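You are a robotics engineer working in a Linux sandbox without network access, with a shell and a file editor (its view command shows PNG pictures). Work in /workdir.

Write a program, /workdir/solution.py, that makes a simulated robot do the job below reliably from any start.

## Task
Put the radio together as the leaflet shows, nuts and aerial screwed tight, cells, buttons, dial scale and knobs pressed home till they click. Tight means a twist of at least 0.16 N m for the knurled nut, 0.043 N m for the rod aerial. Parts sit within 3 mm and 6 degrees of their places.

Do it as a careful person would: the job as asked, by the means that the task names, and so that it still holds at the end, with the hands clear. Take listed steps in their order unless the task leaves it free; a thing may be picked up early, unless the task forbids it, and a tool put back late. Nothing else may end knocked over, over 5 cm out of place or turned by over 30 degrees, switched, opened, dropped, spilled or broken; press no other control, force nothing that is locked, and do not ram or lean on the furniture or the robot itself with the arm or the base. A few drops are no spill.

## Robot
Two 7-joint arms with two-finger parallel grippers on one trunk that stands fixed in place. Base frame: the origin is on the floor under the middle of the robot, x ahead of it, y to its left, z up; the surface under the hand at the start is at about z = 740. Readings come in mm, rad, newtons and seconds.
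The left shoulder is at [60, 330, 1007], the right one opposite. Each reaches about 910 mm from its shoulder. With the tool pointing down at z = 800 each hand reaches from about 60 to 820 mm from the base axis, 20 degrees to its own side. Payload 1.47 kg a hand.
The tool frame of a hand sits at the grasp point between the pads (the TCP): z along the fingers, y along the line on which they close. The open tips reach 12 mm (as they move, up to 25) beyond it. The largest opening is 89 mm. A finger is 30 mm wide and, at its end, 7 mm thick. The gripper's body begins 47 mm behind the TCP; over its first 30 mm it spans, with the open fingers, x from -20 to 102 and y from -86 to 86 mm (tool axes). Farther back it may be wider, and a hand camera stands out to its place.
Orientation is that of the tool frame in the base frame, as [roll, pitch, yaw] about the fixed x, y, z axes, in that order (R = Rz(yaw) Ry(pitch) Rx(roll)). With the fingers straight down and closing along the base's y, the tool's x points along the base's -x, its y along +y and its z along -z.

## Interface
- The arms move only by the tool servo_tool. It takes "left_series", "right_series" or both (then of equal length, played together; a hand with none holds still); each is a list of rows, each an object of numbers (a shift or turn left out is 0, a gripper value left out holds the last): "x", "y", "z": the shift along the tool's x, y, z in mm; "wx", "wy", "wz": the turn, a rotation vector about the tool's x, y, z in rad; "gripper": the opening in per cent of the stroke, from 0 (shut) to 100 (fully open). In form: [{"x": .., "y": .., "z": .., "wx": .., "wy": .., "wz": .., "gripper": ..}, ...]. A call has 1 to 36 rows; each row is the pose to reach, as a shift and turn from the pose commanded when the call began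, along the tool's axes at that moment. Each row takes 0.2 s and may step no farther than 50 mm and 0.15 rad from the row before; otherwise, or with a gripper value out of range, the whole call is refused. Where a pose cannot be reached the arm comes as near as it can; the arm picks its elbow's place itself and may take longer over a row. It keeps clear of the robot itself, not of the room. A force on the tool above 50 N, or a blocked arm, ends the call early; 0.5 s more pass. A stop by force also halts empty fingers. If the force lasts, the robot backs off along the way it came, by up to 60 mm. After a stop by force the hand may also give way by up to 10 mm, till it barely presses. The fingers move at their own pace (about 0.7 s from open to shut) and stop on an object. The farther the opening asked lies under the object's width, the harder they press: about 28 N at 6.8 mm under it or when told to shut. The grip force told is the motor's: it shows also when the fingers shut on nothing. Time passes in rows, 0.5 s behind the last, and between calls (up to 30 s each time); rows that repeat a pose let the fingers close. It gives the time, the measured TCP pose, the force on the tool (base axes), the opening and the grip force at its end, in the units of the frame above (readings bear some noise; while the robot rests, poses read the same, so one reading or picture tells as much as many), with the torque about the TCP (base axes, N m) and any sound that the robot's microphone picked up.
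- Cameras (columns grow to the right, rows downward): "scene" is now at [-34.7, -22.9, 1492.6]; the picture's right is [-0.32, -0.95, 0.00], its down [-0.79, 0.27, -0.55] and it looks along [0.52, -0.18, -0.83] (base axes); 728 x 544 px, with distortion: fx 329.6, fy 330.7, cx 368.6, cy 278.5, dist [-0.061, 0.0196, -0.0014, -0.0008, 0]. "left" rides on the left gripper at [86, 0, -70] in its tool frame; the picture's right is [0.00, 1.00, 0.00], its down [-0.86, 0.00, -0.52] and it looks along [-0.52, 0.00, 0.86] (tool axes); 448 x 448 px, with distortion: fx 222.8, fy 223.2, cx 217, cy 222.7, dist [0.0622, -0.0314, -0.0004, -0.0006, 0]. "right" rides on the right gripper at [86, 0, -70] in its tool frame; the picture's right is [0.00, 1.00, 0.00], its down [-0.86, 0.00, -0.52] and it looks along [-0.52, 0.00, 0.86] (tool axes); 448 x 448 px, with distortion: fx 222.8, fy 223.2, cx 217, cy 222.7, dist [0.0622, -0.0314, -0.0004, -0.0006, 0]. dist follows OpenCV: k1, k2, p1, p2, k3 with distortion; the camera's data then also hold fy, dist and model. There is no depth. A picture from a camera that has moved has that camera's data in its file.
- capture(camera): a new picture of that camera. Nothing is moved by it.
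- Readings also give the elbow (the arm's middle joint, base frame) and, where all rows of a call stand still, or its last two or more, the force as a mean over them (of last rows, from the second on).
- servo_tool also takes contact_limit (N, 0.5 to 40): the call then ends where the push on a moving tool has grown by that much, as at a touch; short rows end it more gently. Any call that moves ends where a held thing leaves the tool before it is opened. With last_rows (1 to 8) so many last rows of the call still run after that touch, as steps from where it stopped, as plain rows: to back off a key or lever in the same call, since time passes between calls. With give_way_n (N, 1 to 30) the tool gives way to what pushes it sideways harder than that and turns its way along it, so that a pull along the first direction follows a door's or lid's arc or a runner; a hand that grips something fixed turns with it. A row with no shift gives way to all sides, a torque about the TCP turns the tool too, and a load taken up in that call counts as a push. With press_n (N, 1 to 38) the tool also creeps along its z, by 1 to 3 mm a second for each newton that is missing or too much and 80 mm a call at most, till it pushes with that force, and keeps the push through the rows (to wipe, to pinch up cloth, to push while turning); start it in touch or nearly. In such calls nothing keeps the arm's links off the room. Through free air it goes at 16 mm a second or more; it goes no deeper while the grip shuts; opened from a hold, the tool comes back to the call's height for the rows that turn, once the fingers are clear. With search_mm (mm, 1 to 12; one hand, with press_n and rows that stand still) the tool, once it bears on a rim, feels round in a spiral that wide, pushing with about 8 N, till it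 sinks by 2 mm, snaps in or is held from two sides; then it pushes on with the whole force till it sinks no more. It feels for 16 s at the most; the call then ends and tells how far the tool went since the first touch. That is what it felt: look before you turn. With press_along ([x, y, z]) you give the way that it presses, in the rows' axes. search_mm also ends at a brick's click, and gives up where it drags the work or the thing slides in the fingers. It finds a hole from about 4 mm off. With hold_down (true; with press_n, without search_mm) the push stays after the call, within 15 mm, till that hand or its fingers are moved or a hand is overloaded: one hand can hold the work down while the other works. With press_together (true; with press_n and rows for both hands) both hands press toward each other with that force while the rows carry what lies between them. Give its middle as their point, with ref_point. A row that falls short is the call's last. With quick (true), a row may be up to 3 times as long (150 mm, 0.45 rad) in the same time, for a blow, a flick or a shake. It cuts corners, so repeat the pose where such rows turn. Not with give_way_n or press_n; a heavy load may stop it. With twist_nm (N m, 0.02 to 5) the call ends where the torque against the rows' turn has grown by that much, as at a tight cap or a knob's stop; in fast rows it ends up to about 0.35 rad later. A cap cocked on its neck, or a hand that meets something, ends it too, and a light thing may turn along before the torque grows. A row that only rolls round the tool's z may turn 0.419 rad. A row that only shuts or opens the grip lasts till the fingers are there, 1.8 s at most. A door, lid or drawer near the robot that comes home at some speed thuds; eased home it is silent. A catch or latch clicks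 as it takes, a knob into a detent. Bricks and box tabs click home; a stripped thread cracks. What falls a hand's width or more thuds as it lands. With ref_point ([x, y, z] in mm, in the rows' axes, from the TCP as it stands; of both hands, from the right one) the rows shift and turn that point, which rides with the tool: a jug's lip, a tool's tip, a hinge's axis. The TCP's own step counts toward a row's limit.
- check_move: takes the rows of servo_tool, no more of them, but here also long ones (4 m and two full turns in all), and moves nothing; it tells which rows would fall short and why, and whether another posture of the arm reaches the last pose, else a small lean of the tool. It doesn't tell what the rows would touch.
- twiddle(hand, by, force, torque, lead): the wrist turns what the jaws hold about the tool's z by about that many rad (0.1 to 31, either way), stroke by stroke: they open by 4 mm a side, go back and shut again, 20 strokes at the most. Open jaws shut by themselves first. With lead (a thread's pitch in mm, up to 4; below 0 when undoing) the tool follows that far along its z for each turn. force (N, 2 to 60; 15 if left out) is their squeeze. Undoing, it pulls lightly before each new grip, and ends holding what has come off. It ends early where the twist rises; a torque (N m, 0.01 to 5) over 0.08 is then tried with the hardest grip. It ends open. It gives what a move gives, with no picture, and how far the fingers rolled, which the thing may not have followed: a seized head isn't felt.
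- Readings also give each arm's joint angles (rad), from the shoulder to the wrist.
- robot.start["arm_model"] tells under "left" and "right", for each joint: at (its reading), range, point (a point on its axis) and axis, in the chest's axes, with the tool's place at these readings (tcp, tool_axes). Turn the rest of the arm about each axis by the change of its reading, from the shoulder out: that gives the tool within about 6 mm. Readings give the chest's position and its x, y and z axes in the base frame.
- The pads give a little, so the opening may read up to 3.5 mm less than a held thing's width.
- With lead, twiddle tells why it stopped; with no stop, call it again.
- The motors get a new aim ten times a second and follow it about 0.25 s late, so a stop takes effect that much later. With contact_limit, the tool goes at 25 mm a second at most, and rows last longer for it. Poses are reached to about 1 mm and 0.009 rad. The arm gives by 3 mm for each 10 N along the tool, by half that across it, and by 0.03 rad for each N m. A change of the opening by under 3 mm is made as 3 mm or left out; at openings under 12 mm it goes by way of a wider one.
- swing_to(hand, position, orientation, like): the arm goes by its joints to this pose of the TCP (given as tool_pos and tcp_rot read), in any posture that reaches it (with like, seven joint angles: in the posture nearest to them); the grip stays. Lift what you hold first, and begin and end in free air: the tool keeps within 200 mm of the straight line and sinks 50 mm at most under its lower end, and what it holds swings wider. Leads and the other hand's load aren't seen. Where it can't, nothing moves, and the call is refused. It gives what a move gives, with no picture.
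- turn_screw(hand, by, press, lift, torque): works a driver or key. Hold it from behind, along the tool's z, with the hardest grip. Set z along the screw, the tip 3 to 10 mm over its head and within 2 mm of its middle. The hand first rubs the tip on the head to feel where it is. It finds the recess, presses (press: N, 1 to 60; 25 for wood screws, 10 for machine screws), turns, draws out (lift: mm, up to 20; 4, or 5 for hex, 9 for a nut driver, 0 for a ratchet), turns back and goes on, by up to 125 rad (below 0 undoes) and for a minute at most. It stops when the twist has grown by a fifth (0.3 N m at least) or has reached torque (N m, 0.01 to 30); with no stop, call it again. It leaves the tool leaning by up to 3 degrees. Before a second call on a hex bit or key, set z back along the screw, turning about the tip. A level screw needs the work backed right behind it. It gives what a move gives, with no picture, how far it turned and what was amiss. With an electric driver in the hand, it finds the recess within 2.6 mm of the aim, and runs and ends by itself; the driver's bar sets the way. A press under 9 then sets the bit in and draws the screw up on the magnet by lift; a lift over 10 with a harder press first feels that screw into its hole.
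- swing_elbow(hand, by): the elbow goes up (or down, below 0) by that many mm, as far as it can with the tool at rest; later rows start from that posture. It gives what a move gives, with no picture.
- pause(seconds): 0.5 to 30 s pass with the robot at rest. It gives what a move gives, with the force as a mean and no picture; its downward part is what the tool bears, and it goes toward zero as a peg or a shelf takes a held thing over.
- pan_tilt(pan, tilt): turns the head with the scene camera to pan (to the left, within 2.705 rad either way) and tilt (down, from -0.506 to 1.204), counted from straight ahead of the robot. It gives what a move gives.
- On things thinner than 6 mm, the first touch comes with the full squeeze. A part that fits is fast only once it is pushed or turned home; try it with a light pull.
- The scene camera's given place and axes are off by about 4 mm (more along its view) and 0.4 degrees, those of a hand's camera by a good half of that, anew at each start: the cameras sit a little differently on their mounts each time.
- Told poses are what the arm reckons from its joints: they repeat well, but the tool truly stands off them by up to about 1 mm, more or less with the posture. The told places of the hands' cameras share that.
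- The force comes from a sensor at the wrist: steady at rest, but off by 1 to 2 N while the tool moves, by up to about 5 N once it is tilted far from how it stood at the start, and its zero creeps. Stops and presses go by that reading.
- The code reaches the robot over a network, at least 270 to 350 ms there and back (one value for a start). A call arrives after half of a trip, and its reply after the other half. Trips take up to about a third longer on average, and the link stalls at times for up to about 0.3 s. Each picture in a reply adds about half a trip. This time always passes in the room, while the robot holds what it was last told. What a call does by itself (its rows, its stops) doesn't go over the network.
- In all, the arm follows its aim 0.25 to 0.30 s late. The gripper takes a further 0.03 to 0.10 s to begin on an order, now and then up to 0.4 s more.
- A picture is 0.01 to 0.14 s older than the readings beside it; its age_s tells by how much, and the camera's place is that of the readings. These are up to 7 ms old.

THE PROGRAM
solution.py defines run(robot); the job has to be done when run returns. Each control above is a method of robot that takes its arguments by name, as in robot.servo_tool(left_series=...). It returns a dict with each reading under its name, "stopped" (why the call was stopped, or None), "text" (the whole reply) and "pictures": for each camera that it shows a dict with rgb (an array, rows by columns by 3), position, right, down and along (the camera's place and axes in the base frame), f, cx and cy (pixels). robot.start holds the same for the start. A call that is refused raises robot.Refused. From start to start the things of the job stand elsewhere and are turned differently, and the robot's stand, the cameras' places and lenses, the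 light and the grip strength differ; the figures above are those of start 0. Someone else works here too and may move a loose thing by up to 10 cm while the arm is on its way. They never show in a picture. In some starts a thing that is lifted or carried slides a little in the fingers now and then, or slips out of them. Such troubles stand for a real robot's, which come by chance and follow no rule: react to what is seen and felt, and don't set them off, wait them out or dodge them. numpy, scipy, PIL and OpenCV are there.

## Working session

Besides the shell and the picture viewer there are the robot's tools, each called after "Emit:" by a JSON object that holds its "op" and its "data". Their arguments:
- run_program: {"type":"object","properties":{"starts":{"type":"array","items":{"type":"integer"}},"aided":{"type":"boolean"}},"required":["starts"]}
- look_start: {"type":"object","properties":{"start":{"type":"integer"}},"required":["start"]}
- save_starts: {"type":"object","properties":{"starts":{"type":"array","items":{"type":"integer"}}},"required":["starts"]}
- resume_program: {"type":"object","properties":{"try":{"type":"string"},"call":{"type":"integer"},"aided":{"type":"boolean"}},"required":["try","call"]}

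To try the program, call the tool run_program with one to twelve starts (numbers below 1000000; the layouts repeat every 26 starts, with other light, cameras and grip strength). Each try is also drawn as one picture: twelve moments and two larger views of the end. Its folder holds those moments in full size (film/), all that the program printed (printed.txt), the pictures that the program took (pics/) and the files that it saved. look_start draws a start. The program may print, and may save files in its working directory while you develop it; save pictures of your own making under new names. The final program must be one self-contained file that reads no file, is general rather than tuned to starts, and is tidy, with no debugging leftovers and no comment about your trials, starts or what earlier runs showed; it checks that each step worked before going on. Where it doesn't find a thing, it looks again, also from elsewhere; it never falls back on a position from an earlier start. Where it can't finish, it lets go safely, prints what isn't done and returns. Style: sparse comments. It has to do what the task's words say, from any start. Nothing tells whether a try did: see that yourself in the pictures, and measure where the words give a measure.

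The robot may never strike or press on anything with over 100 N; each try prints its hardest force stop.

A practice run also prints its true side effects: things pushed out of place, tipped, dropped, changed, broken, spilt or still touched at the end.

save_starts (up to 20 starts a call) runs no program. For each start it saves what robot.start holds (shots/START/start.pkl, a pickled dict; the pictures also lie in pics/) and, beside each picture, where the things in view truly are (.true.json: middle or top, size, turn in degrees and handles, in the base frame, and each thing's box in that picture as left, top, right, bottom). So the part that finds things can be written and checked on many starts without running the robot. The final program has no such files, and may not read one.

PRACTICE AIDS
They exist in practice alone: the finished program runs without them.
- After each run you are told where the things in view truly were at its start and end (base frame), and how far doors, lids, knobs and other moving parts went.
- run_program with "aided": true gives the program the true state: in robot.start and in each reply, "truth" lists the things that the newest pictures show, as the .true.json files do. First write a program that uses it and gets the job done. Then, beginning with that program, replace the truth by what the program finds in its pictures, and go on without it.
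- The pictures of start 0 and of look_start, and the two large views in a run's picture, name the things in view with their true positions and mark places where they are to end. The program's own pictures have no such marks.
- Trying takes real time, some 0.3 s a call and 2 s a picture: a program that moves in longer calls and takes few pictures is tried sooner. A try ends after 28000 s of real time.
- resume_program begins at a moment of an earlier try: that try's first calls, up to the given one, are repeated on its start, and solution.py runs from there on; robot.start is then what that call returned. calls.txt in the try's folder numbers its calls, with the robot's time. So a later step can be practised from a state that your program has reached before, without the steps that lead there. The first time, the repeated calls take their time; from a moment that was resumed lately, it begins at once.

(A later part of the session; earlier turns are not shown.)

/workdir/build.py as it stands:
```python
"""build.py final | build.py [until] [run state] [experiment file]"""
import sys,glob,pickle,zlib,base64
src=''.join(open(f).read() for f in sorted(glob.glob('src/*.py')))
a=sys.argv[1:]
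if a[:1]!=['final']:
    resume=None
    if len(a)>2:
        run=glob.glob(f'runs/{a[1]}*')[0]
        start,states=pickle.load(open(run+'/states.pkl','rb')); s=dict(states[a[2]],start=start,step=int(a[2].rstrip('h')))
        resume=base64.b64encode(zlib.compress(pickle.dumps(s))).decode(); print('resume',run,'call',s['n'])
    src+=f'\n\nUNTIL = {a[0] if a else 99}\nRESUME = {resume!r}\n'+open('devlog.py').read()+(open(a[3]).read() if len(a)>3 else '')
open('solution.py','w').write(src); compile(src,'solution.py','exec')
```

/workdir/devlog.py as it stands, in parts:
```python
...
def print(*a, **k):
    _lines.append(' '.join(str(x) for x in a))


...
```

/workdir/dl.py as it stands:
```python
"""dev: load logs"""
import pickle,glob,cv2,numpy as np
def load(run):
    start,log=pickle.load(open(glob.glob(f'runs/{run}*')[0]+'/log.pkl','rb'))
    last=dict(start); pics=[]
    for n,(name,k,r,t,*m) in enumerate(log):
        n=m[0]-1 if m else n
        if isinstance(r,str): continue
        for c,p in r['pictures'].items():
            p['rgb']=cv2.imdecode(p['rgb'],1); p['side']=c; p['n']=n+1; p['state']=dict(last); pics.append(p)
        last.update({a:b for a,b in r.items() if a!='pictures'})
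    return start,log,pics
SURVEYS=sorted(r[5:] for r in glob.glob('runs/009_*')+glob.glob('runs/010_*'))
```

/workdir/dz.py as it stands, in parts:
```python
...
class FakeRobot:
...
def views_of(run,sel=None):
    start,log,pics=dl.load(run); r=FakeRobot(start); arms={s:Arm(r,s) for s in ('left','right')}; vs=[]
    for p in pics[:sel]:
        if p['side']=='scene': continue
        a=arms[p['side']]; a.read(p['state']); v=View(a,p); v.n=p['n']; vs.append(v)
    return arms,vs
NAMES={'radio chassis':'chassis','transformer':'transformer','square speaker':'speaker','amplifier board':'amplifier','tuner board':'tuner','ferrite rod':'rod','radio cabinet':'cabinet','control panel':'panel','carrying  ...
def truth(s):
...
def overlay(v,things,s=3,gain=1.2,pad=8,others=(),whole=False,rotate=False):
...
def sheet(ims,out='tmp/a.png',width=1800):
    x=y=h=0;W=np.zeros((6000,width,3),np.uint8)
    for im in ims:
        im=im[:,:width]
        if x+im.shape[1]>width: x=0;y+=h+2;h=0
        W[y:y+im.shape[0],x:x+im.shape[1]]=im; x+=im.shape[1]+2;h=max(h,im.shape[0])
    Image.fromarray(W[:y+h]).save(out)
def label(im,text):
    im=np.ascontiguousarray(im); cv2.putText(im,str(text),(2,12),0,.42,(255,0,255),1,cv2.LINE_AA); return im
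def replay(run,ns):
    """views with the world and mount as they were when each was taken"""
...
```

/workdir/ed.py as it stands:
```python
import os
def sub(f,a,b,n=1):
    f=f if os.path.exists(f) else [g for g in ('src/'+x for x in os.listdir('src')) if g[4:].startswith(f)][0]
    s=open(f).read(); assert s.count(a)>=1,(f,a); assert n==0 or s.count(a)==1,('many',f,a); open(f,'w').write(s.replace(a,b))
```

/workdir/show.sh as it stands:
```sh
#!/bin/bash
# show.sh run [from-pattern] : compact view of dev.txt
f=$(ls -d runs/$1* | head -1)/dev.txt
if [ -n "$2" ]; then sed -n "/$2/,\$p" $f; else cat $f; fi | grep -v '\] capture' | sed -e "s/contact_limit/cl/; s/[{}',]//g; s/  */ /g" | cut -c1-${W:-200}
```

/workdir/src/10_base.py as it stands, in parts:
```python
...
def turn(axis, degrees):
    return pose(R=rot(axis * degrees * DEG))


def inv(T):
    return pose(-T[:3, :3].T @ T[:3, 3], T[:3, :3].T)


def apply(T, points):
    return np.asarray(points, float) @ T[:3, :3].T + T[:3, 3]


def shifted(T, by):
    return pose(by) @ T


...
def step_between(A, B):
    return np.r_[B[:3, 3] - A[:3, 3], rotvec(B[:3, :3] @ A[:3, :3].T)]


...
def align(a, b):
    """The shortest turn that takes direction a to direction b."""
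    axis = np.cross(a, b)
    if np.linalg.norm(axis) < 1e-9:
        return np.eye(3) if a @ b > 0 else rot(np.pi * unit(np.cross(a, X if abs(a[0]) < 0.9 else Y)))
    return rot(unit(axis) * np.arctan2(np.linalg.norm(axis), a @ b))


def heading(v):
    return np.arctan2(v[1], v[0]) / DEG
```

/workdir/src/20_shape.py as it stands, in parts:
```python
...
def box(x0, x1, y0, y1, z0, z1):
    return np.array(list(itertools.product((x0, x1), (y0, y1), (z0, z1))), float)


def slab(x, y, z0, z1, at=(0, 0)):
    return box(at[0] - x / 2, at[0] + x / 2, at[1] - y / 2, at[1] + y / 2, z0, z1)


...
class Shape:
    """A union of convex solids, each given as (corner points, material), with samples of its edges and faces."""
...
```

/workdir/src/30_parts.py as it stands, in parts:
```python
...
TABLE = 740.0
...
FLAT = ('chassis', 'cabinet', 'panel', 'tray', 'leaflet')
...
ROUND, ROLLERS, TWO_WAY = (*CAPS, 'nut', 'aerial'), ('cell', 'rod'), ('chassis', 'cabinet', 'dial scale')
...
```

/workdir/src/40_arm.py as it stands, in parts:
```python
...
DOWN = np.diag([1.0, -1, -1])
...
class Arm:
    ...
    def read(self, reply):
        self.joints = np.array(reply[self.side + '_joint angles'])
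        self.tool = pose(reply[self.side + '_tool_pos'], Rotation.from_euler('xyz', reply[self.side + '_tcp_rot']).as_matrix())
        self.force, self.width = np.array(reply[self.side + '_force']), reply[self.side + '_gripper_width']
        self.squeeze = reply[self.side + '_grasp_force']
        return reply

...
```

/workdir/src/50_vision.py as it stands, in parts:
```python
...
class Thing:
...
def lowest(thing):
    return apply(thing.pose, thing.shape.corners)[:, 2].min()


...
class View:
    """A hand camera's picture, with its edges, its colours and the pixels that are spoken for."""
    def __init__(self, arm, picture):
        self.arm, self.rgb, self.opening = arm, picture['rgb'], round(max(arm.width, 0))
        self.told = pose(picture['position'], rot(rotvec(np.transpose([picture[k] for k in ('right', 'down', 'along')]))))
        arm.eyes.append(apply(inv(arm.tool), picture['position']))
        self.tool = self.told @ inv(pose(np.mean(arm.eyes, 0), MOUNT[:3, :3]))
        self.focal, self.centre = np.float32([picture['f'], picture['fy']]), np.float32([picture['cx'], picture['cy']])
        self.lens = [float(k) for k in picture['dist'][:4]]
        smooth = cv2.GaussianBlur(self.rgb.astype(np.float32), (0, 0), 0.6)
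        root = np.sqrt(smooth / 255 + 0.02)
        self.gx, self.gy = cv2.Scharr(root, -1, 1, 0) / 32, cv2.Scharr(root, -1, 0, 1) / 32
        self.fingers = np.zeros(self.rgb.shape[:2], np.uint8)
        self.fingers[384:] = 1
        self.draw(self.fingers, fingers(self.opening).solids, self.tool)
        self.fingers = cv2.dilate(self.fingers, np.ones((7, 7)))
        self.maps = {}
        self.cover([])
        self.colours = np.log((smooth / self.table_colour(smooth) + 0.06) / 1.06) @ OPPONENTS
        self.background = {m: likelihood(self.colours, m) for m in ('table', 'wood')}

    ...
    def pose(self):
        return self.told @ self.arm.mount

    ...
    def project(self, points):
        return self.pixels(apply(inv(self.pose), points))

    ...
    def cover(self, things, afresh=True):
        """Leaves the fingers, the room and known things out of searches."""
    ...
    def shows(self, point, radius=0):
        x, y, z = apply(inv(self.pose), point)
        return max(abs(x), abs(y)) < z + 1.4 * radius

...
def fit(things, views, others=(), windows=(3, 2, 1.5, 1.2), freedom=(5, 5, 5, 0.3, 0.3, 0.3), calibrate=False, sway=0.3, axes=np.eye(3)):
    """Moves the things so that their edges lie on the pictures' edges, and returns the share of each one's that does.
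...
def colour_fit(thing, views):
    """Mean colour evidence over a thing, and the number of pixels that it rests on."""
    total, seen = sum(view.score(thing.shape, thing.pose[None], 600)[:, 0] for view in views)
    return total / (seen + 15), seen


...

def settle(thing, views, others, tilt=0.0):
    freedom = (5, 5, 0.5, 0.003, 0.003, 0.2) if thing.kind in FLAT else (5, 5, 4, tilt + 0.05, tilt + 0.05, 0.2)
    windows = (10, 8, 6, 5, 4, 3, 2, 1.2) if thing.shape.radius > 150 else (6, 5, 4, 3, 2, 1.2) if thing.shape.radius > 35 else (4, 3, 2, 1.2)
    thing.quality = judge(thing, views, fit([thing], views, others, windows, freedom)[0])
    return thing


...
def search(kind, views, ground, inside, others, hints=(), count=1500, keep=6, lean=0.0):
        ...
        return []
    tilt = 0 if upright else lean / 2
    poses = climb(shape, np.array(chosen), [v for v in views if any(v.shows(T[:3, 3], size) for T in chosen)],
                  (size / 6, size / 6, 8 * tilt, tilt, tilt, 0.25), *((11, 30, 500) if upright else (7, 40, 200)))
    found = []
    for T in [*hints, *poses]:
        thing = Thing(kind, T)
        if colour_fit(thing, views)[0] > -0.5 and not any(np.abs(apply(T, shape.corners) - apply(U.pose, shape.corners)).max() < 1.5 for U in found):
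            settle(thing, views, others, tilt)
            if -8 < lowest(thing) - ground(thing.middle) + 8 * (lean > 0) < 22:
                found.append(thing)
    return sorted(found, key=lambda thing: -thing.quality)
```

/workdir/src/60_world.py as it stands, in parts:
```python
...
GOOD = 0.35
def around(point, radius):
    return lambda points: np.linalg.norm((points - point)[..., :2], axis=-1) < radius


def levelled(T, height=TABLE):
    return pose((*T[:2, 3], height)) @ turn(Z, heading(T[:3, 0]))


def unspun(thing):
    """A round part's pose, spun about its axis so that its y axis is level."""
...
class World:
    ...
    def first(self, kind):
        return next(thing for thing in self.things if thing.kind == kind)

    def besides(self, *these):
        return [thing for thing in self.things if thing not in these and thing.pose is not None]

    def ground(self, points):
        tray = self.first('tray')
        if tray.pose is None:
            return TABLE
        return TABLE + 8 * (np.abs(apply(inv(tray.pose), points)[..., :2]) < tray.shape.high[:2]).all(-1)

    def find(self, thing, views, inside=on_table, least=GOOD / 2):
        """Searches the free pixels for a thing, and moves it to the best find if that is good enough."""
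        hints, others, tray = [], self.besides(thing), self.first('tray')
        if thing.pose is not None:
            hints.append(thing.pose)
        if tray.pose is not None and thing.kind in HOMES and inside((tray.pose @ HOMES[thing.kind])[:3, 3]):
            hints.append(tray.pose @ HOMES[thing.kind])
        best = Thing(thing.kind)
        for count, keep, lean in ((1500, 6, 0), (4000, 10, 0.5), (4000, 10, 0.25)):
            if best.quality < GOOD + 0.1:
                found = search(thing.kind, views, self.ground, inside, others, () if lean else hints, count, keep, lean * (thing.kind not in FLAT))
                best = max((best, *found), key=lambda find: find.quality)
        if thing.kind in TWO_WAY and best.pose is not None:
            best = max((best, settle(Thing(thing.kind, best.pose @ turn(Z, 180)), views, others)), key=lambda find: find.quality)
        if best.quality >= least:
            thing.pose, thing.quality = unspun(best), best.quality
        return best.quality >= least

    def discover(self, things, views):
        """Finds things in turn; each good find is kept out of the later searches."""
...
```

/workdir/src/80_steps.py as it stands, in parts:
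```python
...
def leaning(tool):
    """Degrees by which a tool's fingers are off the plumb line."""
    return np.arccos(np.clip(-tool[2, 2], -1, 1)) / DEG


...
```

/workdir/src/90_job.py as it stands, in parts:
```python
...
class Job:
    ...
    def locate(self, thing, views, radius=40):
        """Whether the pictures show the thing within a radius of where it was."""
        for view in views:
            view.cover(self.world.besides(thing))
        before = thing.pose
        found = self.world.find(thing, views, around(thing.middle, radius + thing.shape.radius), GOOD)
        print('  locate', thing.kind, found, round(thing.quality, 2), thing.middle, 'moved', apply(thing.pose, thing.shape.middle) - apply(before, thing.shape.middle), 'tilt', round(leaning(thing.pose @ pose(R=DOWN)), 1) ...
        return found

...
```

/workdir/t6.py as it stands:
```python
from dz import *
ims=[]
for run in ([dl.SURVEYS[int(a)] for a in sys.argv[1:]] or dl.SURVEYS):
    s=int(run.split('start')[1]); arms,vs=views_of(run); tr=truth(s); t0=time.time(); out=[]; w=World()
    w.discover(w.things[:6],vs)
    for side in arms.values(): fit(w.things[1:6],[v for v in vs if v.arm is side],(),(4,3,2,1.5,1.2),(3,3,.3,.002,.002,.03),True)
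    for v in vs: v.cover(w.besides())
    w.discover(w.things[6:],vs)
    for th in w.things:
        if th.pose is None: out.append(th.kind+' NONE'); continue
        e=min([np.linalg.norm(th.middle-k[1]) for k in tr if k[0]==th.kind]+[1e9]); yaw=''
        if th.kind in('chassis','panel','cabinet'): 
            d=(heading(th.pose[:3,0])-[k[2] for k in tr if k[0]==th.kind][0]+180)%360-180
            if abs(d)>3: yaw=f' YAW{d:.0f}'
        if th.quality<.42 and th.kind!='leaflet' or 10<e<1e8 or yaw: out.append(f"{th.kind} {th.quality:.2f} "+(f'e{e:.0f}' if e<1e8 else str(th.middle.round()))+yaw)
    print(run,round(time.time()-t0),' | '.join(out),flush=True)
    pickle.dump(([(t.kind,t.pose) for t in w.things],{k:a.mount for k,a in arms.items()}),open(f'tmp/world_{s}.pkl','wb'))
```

```bash
cd /workdir && python3 - <<'E'
from ed import sub
sub('50','''def settle(thing, views, others, tilt=0.0):
    freedom = (5, 5, 0.5, 0.003, 0.003, 0.2) if thing.kind in FLAT else (5, 5, 4, tilt + 0.05, tilt + 0.05, 0.2)''','''def settle(thing, views, others, tilt=0.0):
    """Fits and judges a thing that may lean by about so much, or lies flat on the ground."""
    freedom = (5, 5, 4, tilt, tilt, 0.2) if tilt else (5, 5, 0.1, 1e-3, 1e-3, 0.2)''')
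sub('50','''            settle(thing, views, others, tilt)
            if -8 < lowest(thing) - ground(thing.middle) + 8 * (lean > 0) < 22:
                found.append(thing)''','''            settle(thing, views, others, 0 if upright else tilt + 0.05)
            sunk = ground(apply(thing.pose, shape.corners)) - apply(thing.pose, shape.corners)[:, 2]
            thing.quality *= np.clip(1.1 - sunk.max() / 20, 0, 1) * (sunk.max() > -22)
            found.append(thing)''')
sub('60','''    def find(self, thing, views, inside=on_table, least=GOOD / 2):''','''    def laid_flat(self, thing):
        """The nearest pose in which one of the thing's axes is plumb and it lies on the ground."""
        T = unspun(thing)
        axis = T[:3, np.abs(T[2, :3]).argmax()]
        flat = Thing(thing.kind, pose(thing.middle, align(axis, Z * np.sign(axis[2])) @ T[:3, :3]) @ pose(-thing.shape.middle))
        return shifted(flat.pose, Z * (self.ground(thing.middle) - lowest(flat)))

    def find(self, thing, views, inside=on_table, least=GOOD / 2, enough=GOOD + 0.1):''')
sub('60',"if best.quality < GOOD + 0.1:","if best.quality < enough:")
sub('60','''        if thing.kind in TWO_WAY and best.pose is not None:
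            best = max((best, settle(Thing(thing.kind, best.pose @ turn(Z, 180)), views, others)), key=lambda find: find.quality)
''','''        if thing.kind in TWO_WAY and best.pose is not None:
            flipped = settle(Thing(thing.kind, best.pose @ turn(Z, 180)), views, others)
            best = max((best, flipped), key=lambda find: find.quality + colour_fit(find, views)[0] / 2)
        if thing.kind not in FLAT and best.pose is not None:
            flat = settle(Thing(thing.kind, self.laid_flat(best)), views, others)
            best = flat if flat.quality > best.quality - 0.04 else best
''')
sub('60',"        return TABLE\n","        return np.full(np.shape(points)[:-1], TABLE)\n")
sub('90',"around(thing.middle, radius + thing.shape.radius), GOOD)","around(thing.middle, radius + thing.shape.radius), GOOD, 0.7)")
E
cat > t7.py <<'E'
from dz import *
for run,ns in(('013',(34,36)),('011',(34,36)),('011',(51,53))):
  if run=='011': 
    arms,vs=views_of(run); vs=[v for v in vs if v.n in ns]; arms['left'].mount=a['left'].mount
    for t,T in zip(w.things,P): t.pose=T
    if ns[0]>40: w.first('transformer').pose=pose((360,-210,740))
  else: w,a,vs=replay(run,ns); P=[t.pose for t in w.things]
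  th=w.first('transformer'); T0=th.pose
  for k in range(4):
    th.pose=T0; t0=time.time()
    for v in vs: v.cover(w.besides(th))
    print(run,w.find(th,vs,around(th.middle,57),GOOD,.7),round(th.quality,2),th.middle,leaning(th.pose@pose(R=DOWN)).round(1),heading(th.pose[:3,0]).round(),round(time.time()-t0,1))
E
python3 t7.py; OMP_NUM_THREADS=1 python3 t6.py 0 1 2 3 4 5 > tmp/o1 2>&1 & OMP_NUM_THREADS=1 python3 t6.py 6 7 8 9 10 11 > tmp/o2 2>&1; wait; cat tmp/o1 tmp/o2
```

```text
013 True 0.59 [700.73 111.88 752.56] 23.4 156.0 0.7
013 True 0.57 [700.93 112.36 752.53] 23.5 -23.0 0.7
013 True 0.59 [700.89 112.25 752.56] 23.4 156.0 0.7
013 True 0.59 [700.88 112.35 752.44] 23.5 157.0 0.6
011 True 0.61 [700.89 112.42 752.06] 22.8 156.0 0.6
011 True 0.59 [700.8  112.25 751.9 ] 22.7 156.0 0.6
011 True 0.59 [700.86 112.45 752.04] 23.0 157.0 0.6
011 True 0.59 [700.83 112.25 752.  ] 22.7 156.0 0.6
011 True 0.77 [ 361.18 -209.45  749.23] 1.4 120.0 0.2
011 True 0.73 [ 361.57 -209.71  750.97] 0.0 120.0 0.2
011 True 0.73 [ 361.57 -209.71  750.97] 0.0 120.0 0.2
011 True 0.73 [ 361.57 -209.71  750.97] 0.0 120.0 0.2
009_start1 19 tuning knob NONE | transformer NONE
009_start17 20 
009_start19 17 speaker 0.56 e19
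009_start7 18 
010_start0 19 
010_start10 19 
010_start16 19 tuning knob NONE
010_start18 18 
010_start21 18 
010_start25 19 
010_start6 19 
010_start9 19 
```

```bash
cd /workdir && cat > t7.py <<'E'
from dz import *
for run in ('012','013'):
    w,a,_=replay(run,(34,)); arms,vs=views_of(run,14); arms['right'].mount=a['right'].mount
    R=[v for v in vs if v.arm.side=='right' and v.n<14]; L=[v for v in vs if v.arm.side=='left']
    tr=w.first('tray'); T0=tr.pose
    for t in (7,8,9):
      res=[]
      for l in (284,285,286,287,288,289):
        for d in (234,235,236,237,238):
            th=Thing('tray',T0,Shape([(slab(l,d,0,t),'wood')],4)); q=fit([th],R,w.besides(tr),(3,2,1.5,1.2),(3,3,.01,1e-4,1e-4,.03),sway=.05)[0]; res.append((round(q,3),l,d,th.pose[:2,3].round(1).tolist()))
      print(run,t,sorted(res)[-3:])
    for kinds in(('tray',),('chassis',),('chassis','handle'),('tray','chassis')):
        arms['left'].mount=np.eye(4); ths=[Thing(k,w.first(k).pose) for k in kinds]
        for th in ths: th.pose=levelled(th.pose)
        q=fit(ths,L,(),(4,3,2,1.5,1.2),(3,3,.01,1e-4,1e-4,.03),True); print(kinds,q,step_between(np.eye(4),arms['left'].mount)*[1,1,1,1e3,1e3,1e3],ths[0].pose[:3,3])
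E
python3 t7.py
```

```text
012 7 [(np.float64(0.68), 288, 235, [570.1, -27.5]), (np.float64(0.712), 289, 236, [570.1, -27.0]), (np.float64(0.718), 289, 235, [570.1, -27.0])]
012 8 [(np.float64(0.658), 289, 234, [570.0, -27.2]), (np.float64(0.663), 288, 235, [570.1, -27.4]), (np.float64(0.673), 289, 235, [570.1, -27.1])]
012 9 [(np.float64(0.61), 288, 235, [570.1, -27.5]), (np.float64(0.617), 287, 234, [570.0, -27.8]), (np.float64(0.63), 288, 234, [570.0, -27.5])]
('tray',) [0.57] [-0.7  -0.78  2.87  1.15  7.35  1.88] [571.8  -27.47 740.  ]
('chassis',) [0.63] [ 0.94 -0.12  0.54 -0.4  -3.31 -0.14] [ 555.58 -285.43  740.  ]
('chassis', 'handle') [0.63 0.55] [ 1.43 -0.01  0.56 -0.53 -3.08  0.13] [ 555.35 -286.03  740.  ]
('tray', 'chassis') [0.57 0.63] [-0.37 -0.48  2.81  0.74  5.42  1.87] [571.36 -27.23 740.  ]
013 7 [(np.float64(0.372), 285, 235, [569.6, -29.1]), (np.float64(0.389), 284, 238, [568.8, -29.4]), (np.float64(0.395), 285, 238, [568.5, -29.1])]
013 8 [(np.float64(0.373), 284, 236, [570.0, -29.5]), (np.float64(0.377), 284, 235, [569.9, -29.6]), (np.float64(0.4), 284, 238, [568.6, -29.6])]
013 9 [(np.float64(0.353), 288, 238, [568.8, -27.4]), (np.float64(0.355), 285, 238, [568.8, -29.0]), (np.float64(0.375), 284, 238, [568.7, -29.6])]
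('tray',) [0.59] [-0.35 -0.92  2.59  1.86  6.94  0.5 ] [572.44 -27.81 740.  ]
('chassis',) [0.64] [ 0.68  1.05  1.14 -0.22 -2.16  0.12] [ 554.89 -285.54  740.  ]
('chassis', 'handle') [0.64 0.57] [ 1.25  0.88  0.98 -0.16 -2.37  0.36] [ 555.01 -286.11  740.  ]
('tray', 'chassis') [0.59 0.64] [-0.33  0.21  3.06  1.63  5.85  0.61] [571.14 -27.55 740.  ]
```

```bash
cd /workdir && cat > t7.py <<'E'
from dz import *
w,a,_=replay('012',(34,)); arms,vs=views_of('012'); arms['right'].mount=a['right'].mount
R=[v for v in vs if v.arm.side=='right' and v.shows(np.array([570,-27,745]),100)]; tr=w.first('tray'); T0=pose((570,-27,740))@turn(Z,-90)
for z0,t in ((0,8),(0,7),(0,6),(2,8),(4,8),(7.5,8)):
    res=[]
    for l in (288,289,290,291):
        for d in (234,235,236):
            th=Thing('tray',T0,Shape([(slab(l,d,z0,t),'wood')],4)); q=fit([th],R,w.besides(tr),(3,2,1.5,1.2),(3,3,.01,1e-4,1e-4,.03),sway=.05)[0]; res.append((round(float(q),3),l,d,th.pose[:2,3].round(1).tolist()))
    print(z0,t,sorted(res)[-2:])
th=Thing('tray',T0,Shape([(slab(290,235,0,8),'wood')],6))
ims=[]
for v in R[:2]+R[-2:]:
    for c in apply(T0,box(-145,145,-117.5,117.5,4,4)[::2]):
        u=v.project(c[None])[0].astype(int)
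        if (u>20).all() and (u<(428,360)).all(): ims.append(overlay(v,[th],8,whole=True)[u[1]*8-130:u[1]*8+130,u[0]*8-130:u[0]*8+130])
sheet(ims[:12],width=1600)
E
python3 t7.py
```

```text
0 8 [(0.713, 288, 235, [570.0, -27.7]), (0.719, 289, 235, [570.0, -27.2])]
0 7 [(0.761, 289, 235, [570.0, -27.0]), (0.762, 289, 236, [570.2, -27.0])]
0 6 [(0.741, 291, 236, [570.2, -25.8]), (0.748, 290, 236, [570.2, -26.3])]
2 8 [(0.751, 288, 235, [570.1, -28.2]), (0.768, 289, 235, [570.1, -27.7])]
4 8 [(0.58, 289, 235, [570.0, -27.4]), (0.595, 290, 235, [570.0, -27.4])]
7.5 8 [(0.778, 288, 235, [570.1, -27.9]), (0.79, 289, 235, [570.0, -27.4])]
```

View /workdir/tmp/a.png

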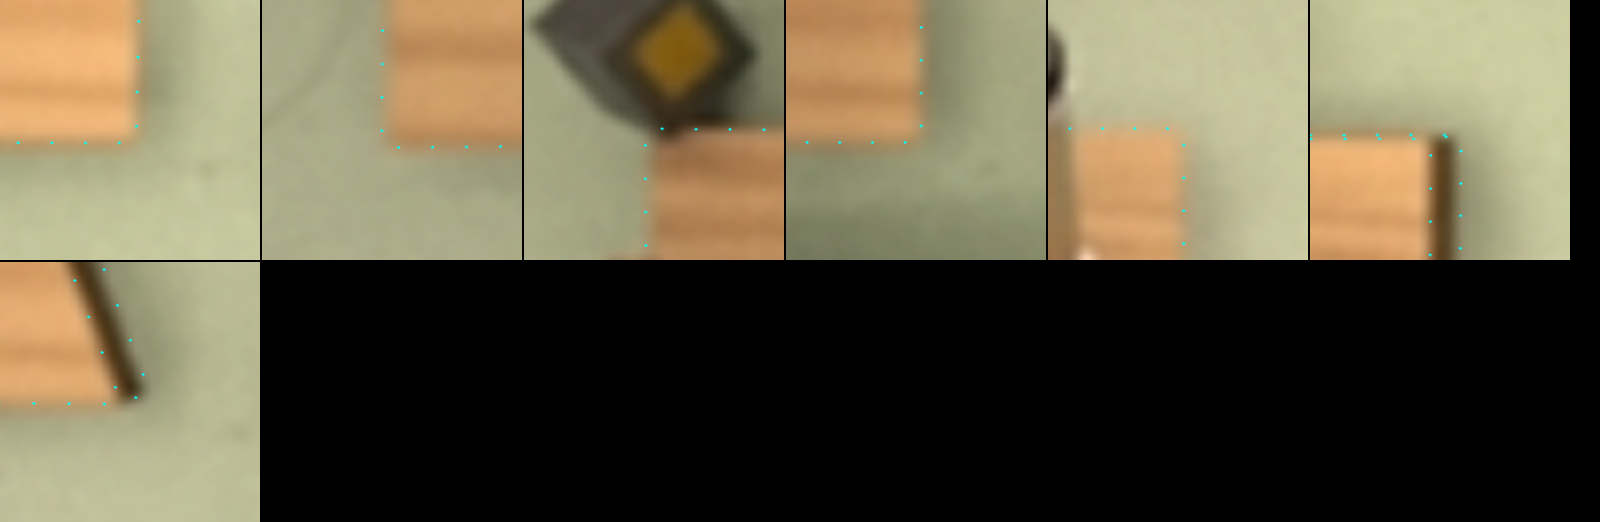

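```bash
cd /workdir && python3 - <<'E'
from ed import sub
sub('30',"for x in (-100, -17, 66) for y in (8, 35.5)] + [slab(22, 3, 8, 11, (-91, y))","for x in (-102, -19, 64) for y in (8, 35.5)] + [slab(22, 3, 8, 11, (-93, y))")
sub('30',"for x in (-128, -70)] + [slab(48, 10, 8, 22, (-12, 87)), slab(60, 10, 8, 22, (64, 87))]","for x in (-130, -72)] + [slab(48, 10, 8, 22, (-14, 87)), slab(60, 10, 8, 22, (62, 87))]")
sub('30',"slab(287, 236, 0, 8)","slab(289, 235, 0.5, 8)")
sub('30',"pose((-12, 87, 8)), 'tuner': pose((64, 87, 8)), 'aerial': pose((124, 88, 8)), 'dial scale': pose((16, -36, 16))","pose((-14, 87, 8)), 'tuner': pose((62, 87, 8)), 'aerial': pose((122, 88, 8)), 'dial scale': pose((14, -36, 16))")
sub('60',"            thing.pose, thing.quality = unspun(best), best.quality\n","            thing.pose, thing.quality = shifted(unspun(best), Z * max(0, self.ground(best.middle) - 8 * (best is not flat) - lowest(best), TABLE - lowest(best))), best.quality\n")
sub('60',"        best = Thing(thing.kind)\n","        best, flat = Thing(thing.kind), None\n")
sub('60',"shifted(unspun(best), Z * max(0, self.ground(best.middle) - 8 * (best is not flat) - lowest(best), TABLE - lowest(best)))","shifted(unspun(best), Z * max(0, TABLE - lowest(best)))")
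sub('60',"        best, flat = Thing(thing.kind), None\n","        best = Thing(thing.kind)\n")
sub('60',"return shifted(flat.pose, Z * (self.ground(thing.middle) - lowest(flat)))","return shifted(flat.pose, Z * (self.ground(thing.middle) - lowest(flat)))")
E
python3 build.py 4
```

```text
(no output)
```

Emit:
{"op": "run_program", "data": {"starts": [0]}}

```text
start 0: the program ran to its end; ended at 138 s after 65 calls; force stops 0; side effects: ra chassis is still touched; ra transformer is still touched; picture: runs/014_start0/film.png
truly, at the start (base frame, mm): radio chassis middle [556.0, -286.0, 796.0], turned -90.0 degrees; transformer middle [701.0, 112.0, 755.0], turned -24.0 degrees; square speaker middle [278.0, -59.0, 750.0], turned -140.0 degrees; amplifier board middle [654.0, -13.0, 783.0], turned -90.0 degrees; tuner board middle [655.0, -89.0, 778.0], turned -90.0 degrees; ferrite rod middle [534.0, 65.0, 754.0], turned -90.0 degrees; radio cabinet middle [683.0, -544.0, 784.0], turned -123.0 degrees; control panel middle [489.0, -553.0, 750.0], turned 86.0 degrees; carrying handle middle [645.0, -295.0, 758.0], turned -90.0 degrees; radio cell middle [759.0, 71.0, 753.0], turned 39.0 degrees; radio cell middle [374.0, 96.0, 753.0], turned 59.0 degrees; radio cell middle [620.0, 113.0, 761.0], turned -40.0 degrees; knurled nut middle [711.0, -270.0, 746.0], turned 161.0 degrees; knurled nut middle [405.0, -104.0, 746.0], turned 156.0 degrees; red band button middle [602.0, -67.0, 754.0], turned -171.0 degrees; yellow band button middle [708.0, -129.0, 746.0], turned -19.0 degrees
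truly, at the end (base frame, mm): radio chassis middle [556.0, -286.0, 796.0], turned -90.0 degrees; transformer middle [557.0, -243.0, 779.0], turned 90.0 degrees; square speaker middle [278.0, -59.0, 750.0], turned -140.0 degrees; amplifier board middle [654.0, -13.0, 783.0], turned -90.0 degrees; tuner board middle [655.0, -89.0, 778.0], turned -90.0 degrees; ferrite rod middle [534.0, 65.0, 755.0], turned -90.0 degrees; radio cabinet middle [683.0, -544.0, 784.0], turned -123.0 degrees; control panel middle [489.0, -553.0, 750.0], turned 86.0 degrees; carrying handle middle [645.0, -295.0, 758.0], turned -90.0 degrees; radio cell middle [759.0, 71.0, 753.0], turned 39.0 degrees; radio cell middle [374.0, 96.0, 753.0], turned 59.0 degrees; radio cell middle [620.0, 113.0, 761.0], turned -40.0 degrees; knurled nut middle [711.0, -270.0, 746.0], turned 161.0 degrees; knurled nut middle [405.0, -104.0, 746.0], turned 156.0 degrees; red band button middle [602.0, -67.0, 754.0], turned -171.0 degrees; yellow band button middle [708.0, -129.0, 746.0], turned -19.0 degrees
e 1409, in fit_part
    seat = self.place(step)
  File "solution.py", line 1542, in _new_place
    return _place(self, step)
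  File "solution.py", line 1392, in place
    raise Trouble(f'the {thing.kind} met something over its place')
<run_path>.Trouble: the transformer met something over its place

real 127 cpu 25 calls 65 in calls 103
```

```bash
cd /workdir && ./show.sh 014 | grep -v '^ \[[0-9]\]\|^ \[[1-4][0-9]\]' | head -130
```

```text
right [-0.21 -4.25 -5.91 -0.45 -0.86 2.18]
left [ 1.23 0.95 1.51 0.47 -2.45 0.18]
survey tray 0.54 [570 -26 760] | leaflet 0.65 [846 -192 871] | cabinet 0.48 [685 -544 784] | panel 0.66 [491 -553 750] | chassis 0.46 [555 -285 797] | handle 0.53 [644 -295 759] | cell 0.65 [759 71 75
calibrate 4 [0.58] [ 0.04 -1.67 -5.82 -0.12 -1. 2.21] [ 555.54 -285.99 740. ] -90.05949731193714
=== 0 transformer at call 30
STEP transformer
 locate transformer True 0.62 [700.22 112.23 754.97] moved [-2.17 0.83 0.68] tilt 23.7
 [50] 109.6 swing l [501.0 175.8 987.8] F [-0.6 0.1 -0.2] w 28.9 
 [51] 111.5 swing l [299.5 429.5 1059.4] F [-0.3 0.1 0.4] w 28.9 
 [52] 113.7 swing r [439.2 -365.3 948.0] F [0.3 0.1 -0.4] w 30.8 
 [53] 115.8 swing r [321.0 -144.2 852.4] F [0.0 -0.3 -0.3] w 30.8 
 [55] 117.8 servo r 3 [359.9 -209.3 826.7] F [0.1 0.1 -0.1] w 30.8 
 locate transformer True 0.67 [ 361.57 -210.28 751.44] moved [ 1.53 -0.15 0.38] tilt 1.9
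 [57] 120.0 servo r 1 g31 [363.5 -214.7 807.6] F [0.2 -0.1 -0.2] w 30.8 
 [58] 122.1 servo r 6 cl: 5 [363.5 -214.7 779.7] F [0.0 -0.3 0.0] w 30.8 
 [59] 123.7 servo r 2 g0 [363.2 -214.6 779.7] F [0.4 -0.5 0.2] w 12.7 
 [60] 125.2 servo r 3 [362.9 -215.2 820.4] F [-0.3 0.5 -0.4] w 12.7 
 [61] 126.7 servo r 2 [362.4 -215.2 869.9] F [0.1 0.1 -1.0] w 12.7 
 [62] 131.0 swing r [556.9 -240.2 907.4] F [0.2 0.0 -0.8] w 12.7 
 load 0.57 [ 1.8 785. ] [-1.12 -0.32 0.84 -5.33 40.01 1.77]
 radio 0.54 [ 555.47 -285.75 740.22] -90.01 [-0.07 0.24 0.22 -0.91 -0.28 0.89]
 [64] 132.6 servo r 1 [556.9 -237.6 903.1] F [0.3 0.2 -0.2] w 12.7 
 [65] 137.8 servo r 21 cl: 4 [557.0 -237.5 807.3] F [0.6 -0.2 0.4] w 12.7 stopped in row 21 (right hand): the force on the tool changed by as much as was asked; the commanded pose now lies on the rows
Traceback (most recent call last):
 File "solution.py" line 1569 in run
 _run(LOG)
 ~~~~^^^^^
 File "solution.py" line 1463 in run
 job.do(step)
 ~~~~~~^^^^^^
 File "solution.py" line 1537 in _new_do
 return _do(self step)
 File "solution.py" line 1455 in do
 self.fit_part(step)
 ~~~~~~~~~~~~~^^^^^^
 File "solution.py" line 1409 in fit_part
 seat = self.place(step)
 File "solution.py" line 1542 in _new_place
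 return _place(self step)
 File "solution.py" line 1392 in place
 raise Trouble(fthe thing.kind met something over its place)
<run_path>.Trouble: the transformer met something over its place
```

```bash
cd /workdir && tail -25 runs/014_start0/dev.txt | grep '\[65\]'; cat > ov.py <<'E'
"""ov.py run n[:kinds] ... : overlays of the believed poses (as of the next capture if +) on logged pictures"""
from dz import *
run=sys.argv[1]; ims=[]; size=int(sys.argv[2])
for a in sys.argv[3:]:
    n,*k=a.split(':'); w,arms,vs=replay(run,(int(n),)); v=vs[0]; kinds=k[0].split(',') if k else []
    ths=[t for t in w.besides() if any(t.kind.startswith(x) for x in kinds) and v.shows(t.middle,t.shape.radius)]
    ims.append(label(overlay(v,ths,size if ths else size/448,others=[t for t in w.besides() if t not in ths],whole=not ths,pad=14),n))
sheet(ims)
E
python3 ov.py 014 800 63:chassis,transformer 63
```

```text
    [65] 137.8 servo r 21 {'contact_limit': 4}  [557.0, -237.5, 807.3] F [0.6, -0.2, 0.4] w 12.7 stopped in row 21 (right hand): the force on the tool changed by as much as was asked; the commanded pose now lies on the row's line, as far along as the tool got
```

View /workdir/tmp/a.png

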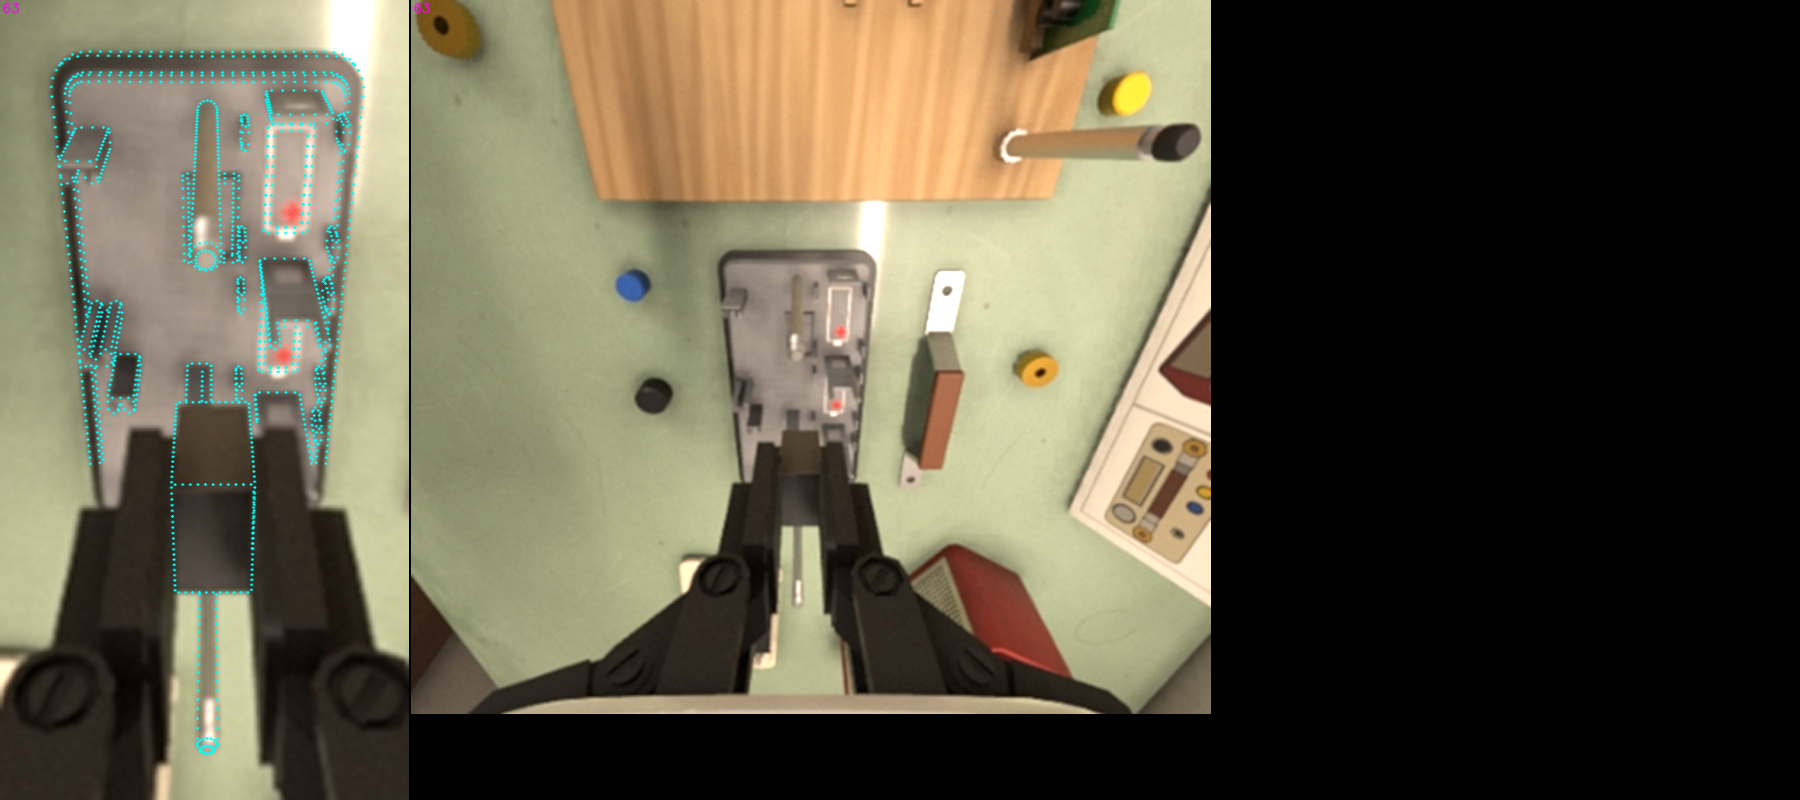

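```bash
cd /workdir && cat > t7.py <<'E'
from dz import *
start,log,pics=dl.load('014'); w,arms,vs=replay('014',(63,)); a=arms['right']; a.read(log[-1][2])
C=pose((555.5,-285.8,740))@turn(Z,-90)
print(apply(inv(a.tool)@C,[(-75,0,113),(-72.1,0,111.5),(-27.6,17,63.5)]), a.tool[:3,:3])
E
python3 t7.py; ls runs/00[5-8]*/pics/*left.png | head -30; grep -n "left\|capture" runs/006_start0/calls.txt | head
```

```text
[[ 24.99  -1.45 -46.66]
 [ 22.15  -1.45 -45.05]
 [-20.53  15.51   4.59]] [[ 0.    1.    0.  ]
 [ 1.   -0.   -0.04]
 [-0.04  0.   -1.  ]]
runs/005_start0/pics/000_left.png
runs/006_start0/pics/000_left.png
runs/006_start0/pics/006_left.png
runs/007_start0/pics/000_left.png
runs/007_start0/pics/006_left.png
runs/007_start0/pics/012_left.png
runs/007_start0/pics/019_left.png
runs/007_start0/pics/025_left.png
runs/007_start0/pics/032_left.png
runs/007_start0/pics/038_left.png
runs/007_start0/pics/044_left.png
runs/007_start0/pics/051_left.png
runs/007_start0/pics/057_left.png
runs/007_start0/pics/063_left.png
runs/007_start0/pics/070_left.png
runs/007_start0/pics/076_left.png
runs/007_start0/pics/082_left.png
runs/007_start0/pics/088_left.png
runs/007_start0/pics/094_left.png
runs/007_start0/pics/102_left.png
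runs/007_start0/pics/108_left.png
runs/007_start0/pics/114_left.png
runs/007_start0/pics/120_left.png
runs/007_start0/pics/126_left.png
runs/007_start0/pics/135_left.png
runs/007_start0/pics/141_left.png
runs/007_start0/pics/146_left.png
runs/008_start0/pics/000_left.png
runs/008_start0/pics/061_left.png
runs/008_start0/pics/064_left.png
3:3 6.4 s capture
5:5 9.0 s capture
9:9 13.9 s capture
14:14 19.9 s capture
19:19 29.9 s capture
24:24 39.2 s capture
29:29 45.2 s capture
34:34 52.6 s capture
39:39 58.6 s capture
44:44 67.6 s capture
```

```bash
cd /workdir && cat > t7.py <<'E'
from dz import *
s=pickle.load(open('shots/0/start.pkl','rb')); print(np.array(s['arm_model']['right']['range']).T)
import glob
fs=sorted(glob.glob('runs/008_start0/pics/*left.png'))[1:]+sorted(glob.glob('runs/007_start0/pics/*left.png'))[-3:]
sheet([label(np.array(Image.open(f).convert('RGB').resize((300,300))),f[5:8]+f[-12:-9]) for f in fs])
E
python3 t7.py
```

```text
[[-3.05 -2.02 -3.05 -0.05 -3.05 -1.66 -3.05]
 [ 3.05  2.06  3.05  3.16  3.05  3.11  3.05]]
```

View /workdir/tmp/a.png

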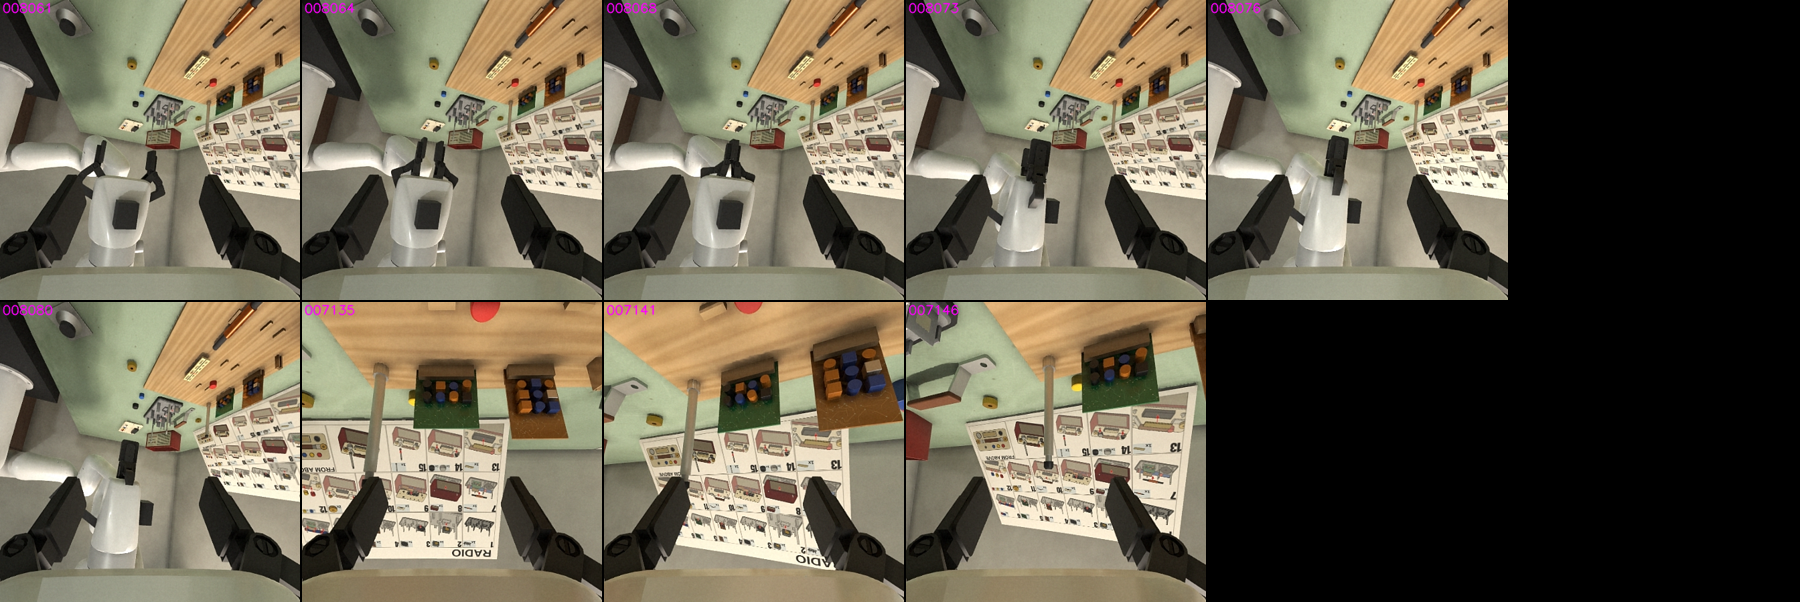

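```bash
cd /workdir && ls runs/008_start0; cat > t7.py <<'E'
from dz import *
import re
d=pickle.load(open(glob.glob('runs/008_start0/*.pkl')[0],'rb')); print(type(d),len(d)); 
log=d[1] if isinstance(d,tuple) else d
print(type(log[0]),[type(x) for x in log[0]] if not isinstance(log[0],dict) else log[0].keys())
E
python3 t7.py; sed -n 1,40p xlib.py
```

```text
calls.txt
film
film.png
log.pkl
pics
printed.txt
solution.py
<class 'list'> 75
<class 'tuple'> [<class 'str'>, <class 'dict'>, <class 'dict'>, <class 'list'>]
import numpy as np, pickle, time
from scipy.spatial.transform import Rotation as Rot
def rz(a): return Rot.from_euler('z',a).as_matrix()
def ry(a): return Rot.from_euler('y',a).as_matrix()
def rx(a): return Rot.from_euler('x',a).as_matrix()
DOWN=np.diag([-1.,1,-1])
CAM=np.array([86.,0,-70]); CAMZ=np.array([-0.5175,0,0.8557])
class X:
    def __init__(s,robot):
        s.r=robot; s.last=robot.start; s.log=[]
    def call(s,name,**k):
        t=time.time()
        r=getattr(s.r,name)(**k)
        if name!='check_move': s.last={**s.last,**r}
        s.log.append((name,k,{a:b for a,b in r.items() if a!='pictures'},list(r.get('pictures',{}))))
        return r
    def pose(s,h):
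        return np.array(s.last[h+'_tool_pos'],float),Rot.from_euler('xyz',s.last[h+'_tcp_rot']).as_matrix()
    def rows(s,h,p,R,step=40,turn=0.12,grip=None):
        p0,R0=s.pose(h)
        d=R0.T@(np.array(p)-p0); w=Rot.from_matrix(R0.T@R).as_rotvec()
        n=max(1,int(np.ceil(max(np.linalg.norm(d)/step,np.linalg.norm(w)/turn))))
        out=[]
        for i in range(1,n+1):
            r=dict(zip(('x','y','z','wx','wy','wz'),map(float,np.r_[d,w]*i/n)))
            if grip is not None: r['gripper']=grip
            out.append(r)
        return out
    def move(s,h,p,R,step=40,turn=0.12,grip=None,hold=0,**k):
        while True:
            rows=s.rows(h,p,R,step,turn,grip)
            if len(rows)+hold<=36:
                r=s.call('servo_tool',**{h+'_series':rows+[rows[-1]]*hold},**k); break
            r=s.call('servo_tool',**{h+'_series':rows[:36]},**k)
            if r['stopped']: break
        q,Q=s.pose(h)
        print('move',h,np.round(p,1),'err',np.round(q-p,1),np.round(Rot.from_matrix(Q@R.T).as_rotvec(),3),r['stopped'],list(r.get('pictures',{})),r['clock'],s.last[h+'_joint angles'])
        return r
    def look(s,h,target,dist,R,**k):
        c=np.array(target)-R@CAMZ*dist
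```

```bash
cd /workdir && cat > t7.py <<'E'
from dz import *
log=pickle.load(open('runs/008_start0/log.pkl','rb')); st=pickle.load(open('shots/0/start.pkl','rb')); r=FakeRobot(st); L,R=Arm(r,'left'),Arm(r,'right')
w,a,_=replay('014',(63,)); L.mount=a['left'].mount
last=dict(st); states=[]
for name,k,rep,p in log:
    last.update(rep)
    if p==['left']: states.append(dict(last))
fs=sorted(glob.glob('runs/008_start0/pics/*left.png'))[1:]; print(len(states),len(fs)); ims=[]
for f,s in list(zip(fs,states))[::-1][:5:2]:
    p=json.load(open(f[:-3]+'json')); p['rgb']=np.array(Image.open(f).convert('RGB')); 
    if 'position' not in p: print(p.keys())
    L.read(s); R.read(s); v=View(L,p); print(apply(inv(R.tool),v.pose[:3,3]))
    e=apply(inv(R.tool),v.pose[:3,3]); ax=0 if abs(e[1])>abs(e[0]) else 1
    for off in ((0,np.sign(e[1])*37) if ax==0 else (25,)):
        g=np.mgrid[-160:40:.35,-70:110:.35]; P=np.zeros(g.shape[1:]+(3,)); P[...,2]=g[0]; P[...,ax]=g[1]; P[...,1-ax]=off
        im=cv2.remap(v.rgb,v.project(apply(R.tool,P)).astype(np.float32),None,cv2.INTER_CUBIC)
        for x in range(-60,110,20): im[::4,int((x+70)/.35)]=(255,0,0) if x else (0,0,255)
        for z in (-47,-77,-100,-145,0): im[int((z+160)/.35),::4]=(255,0,0)
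        ims.append(label(im,f'{f[-12:-9]} off{off}'))
sheet(ims[:2]+ims[-1:])
E
python3 t7.py
```

```text
6 6
[ 48.16 273.99 -44.51]
[ 48.16 273.99 -44.51]
[-279.61   70.46  -41.15]
```

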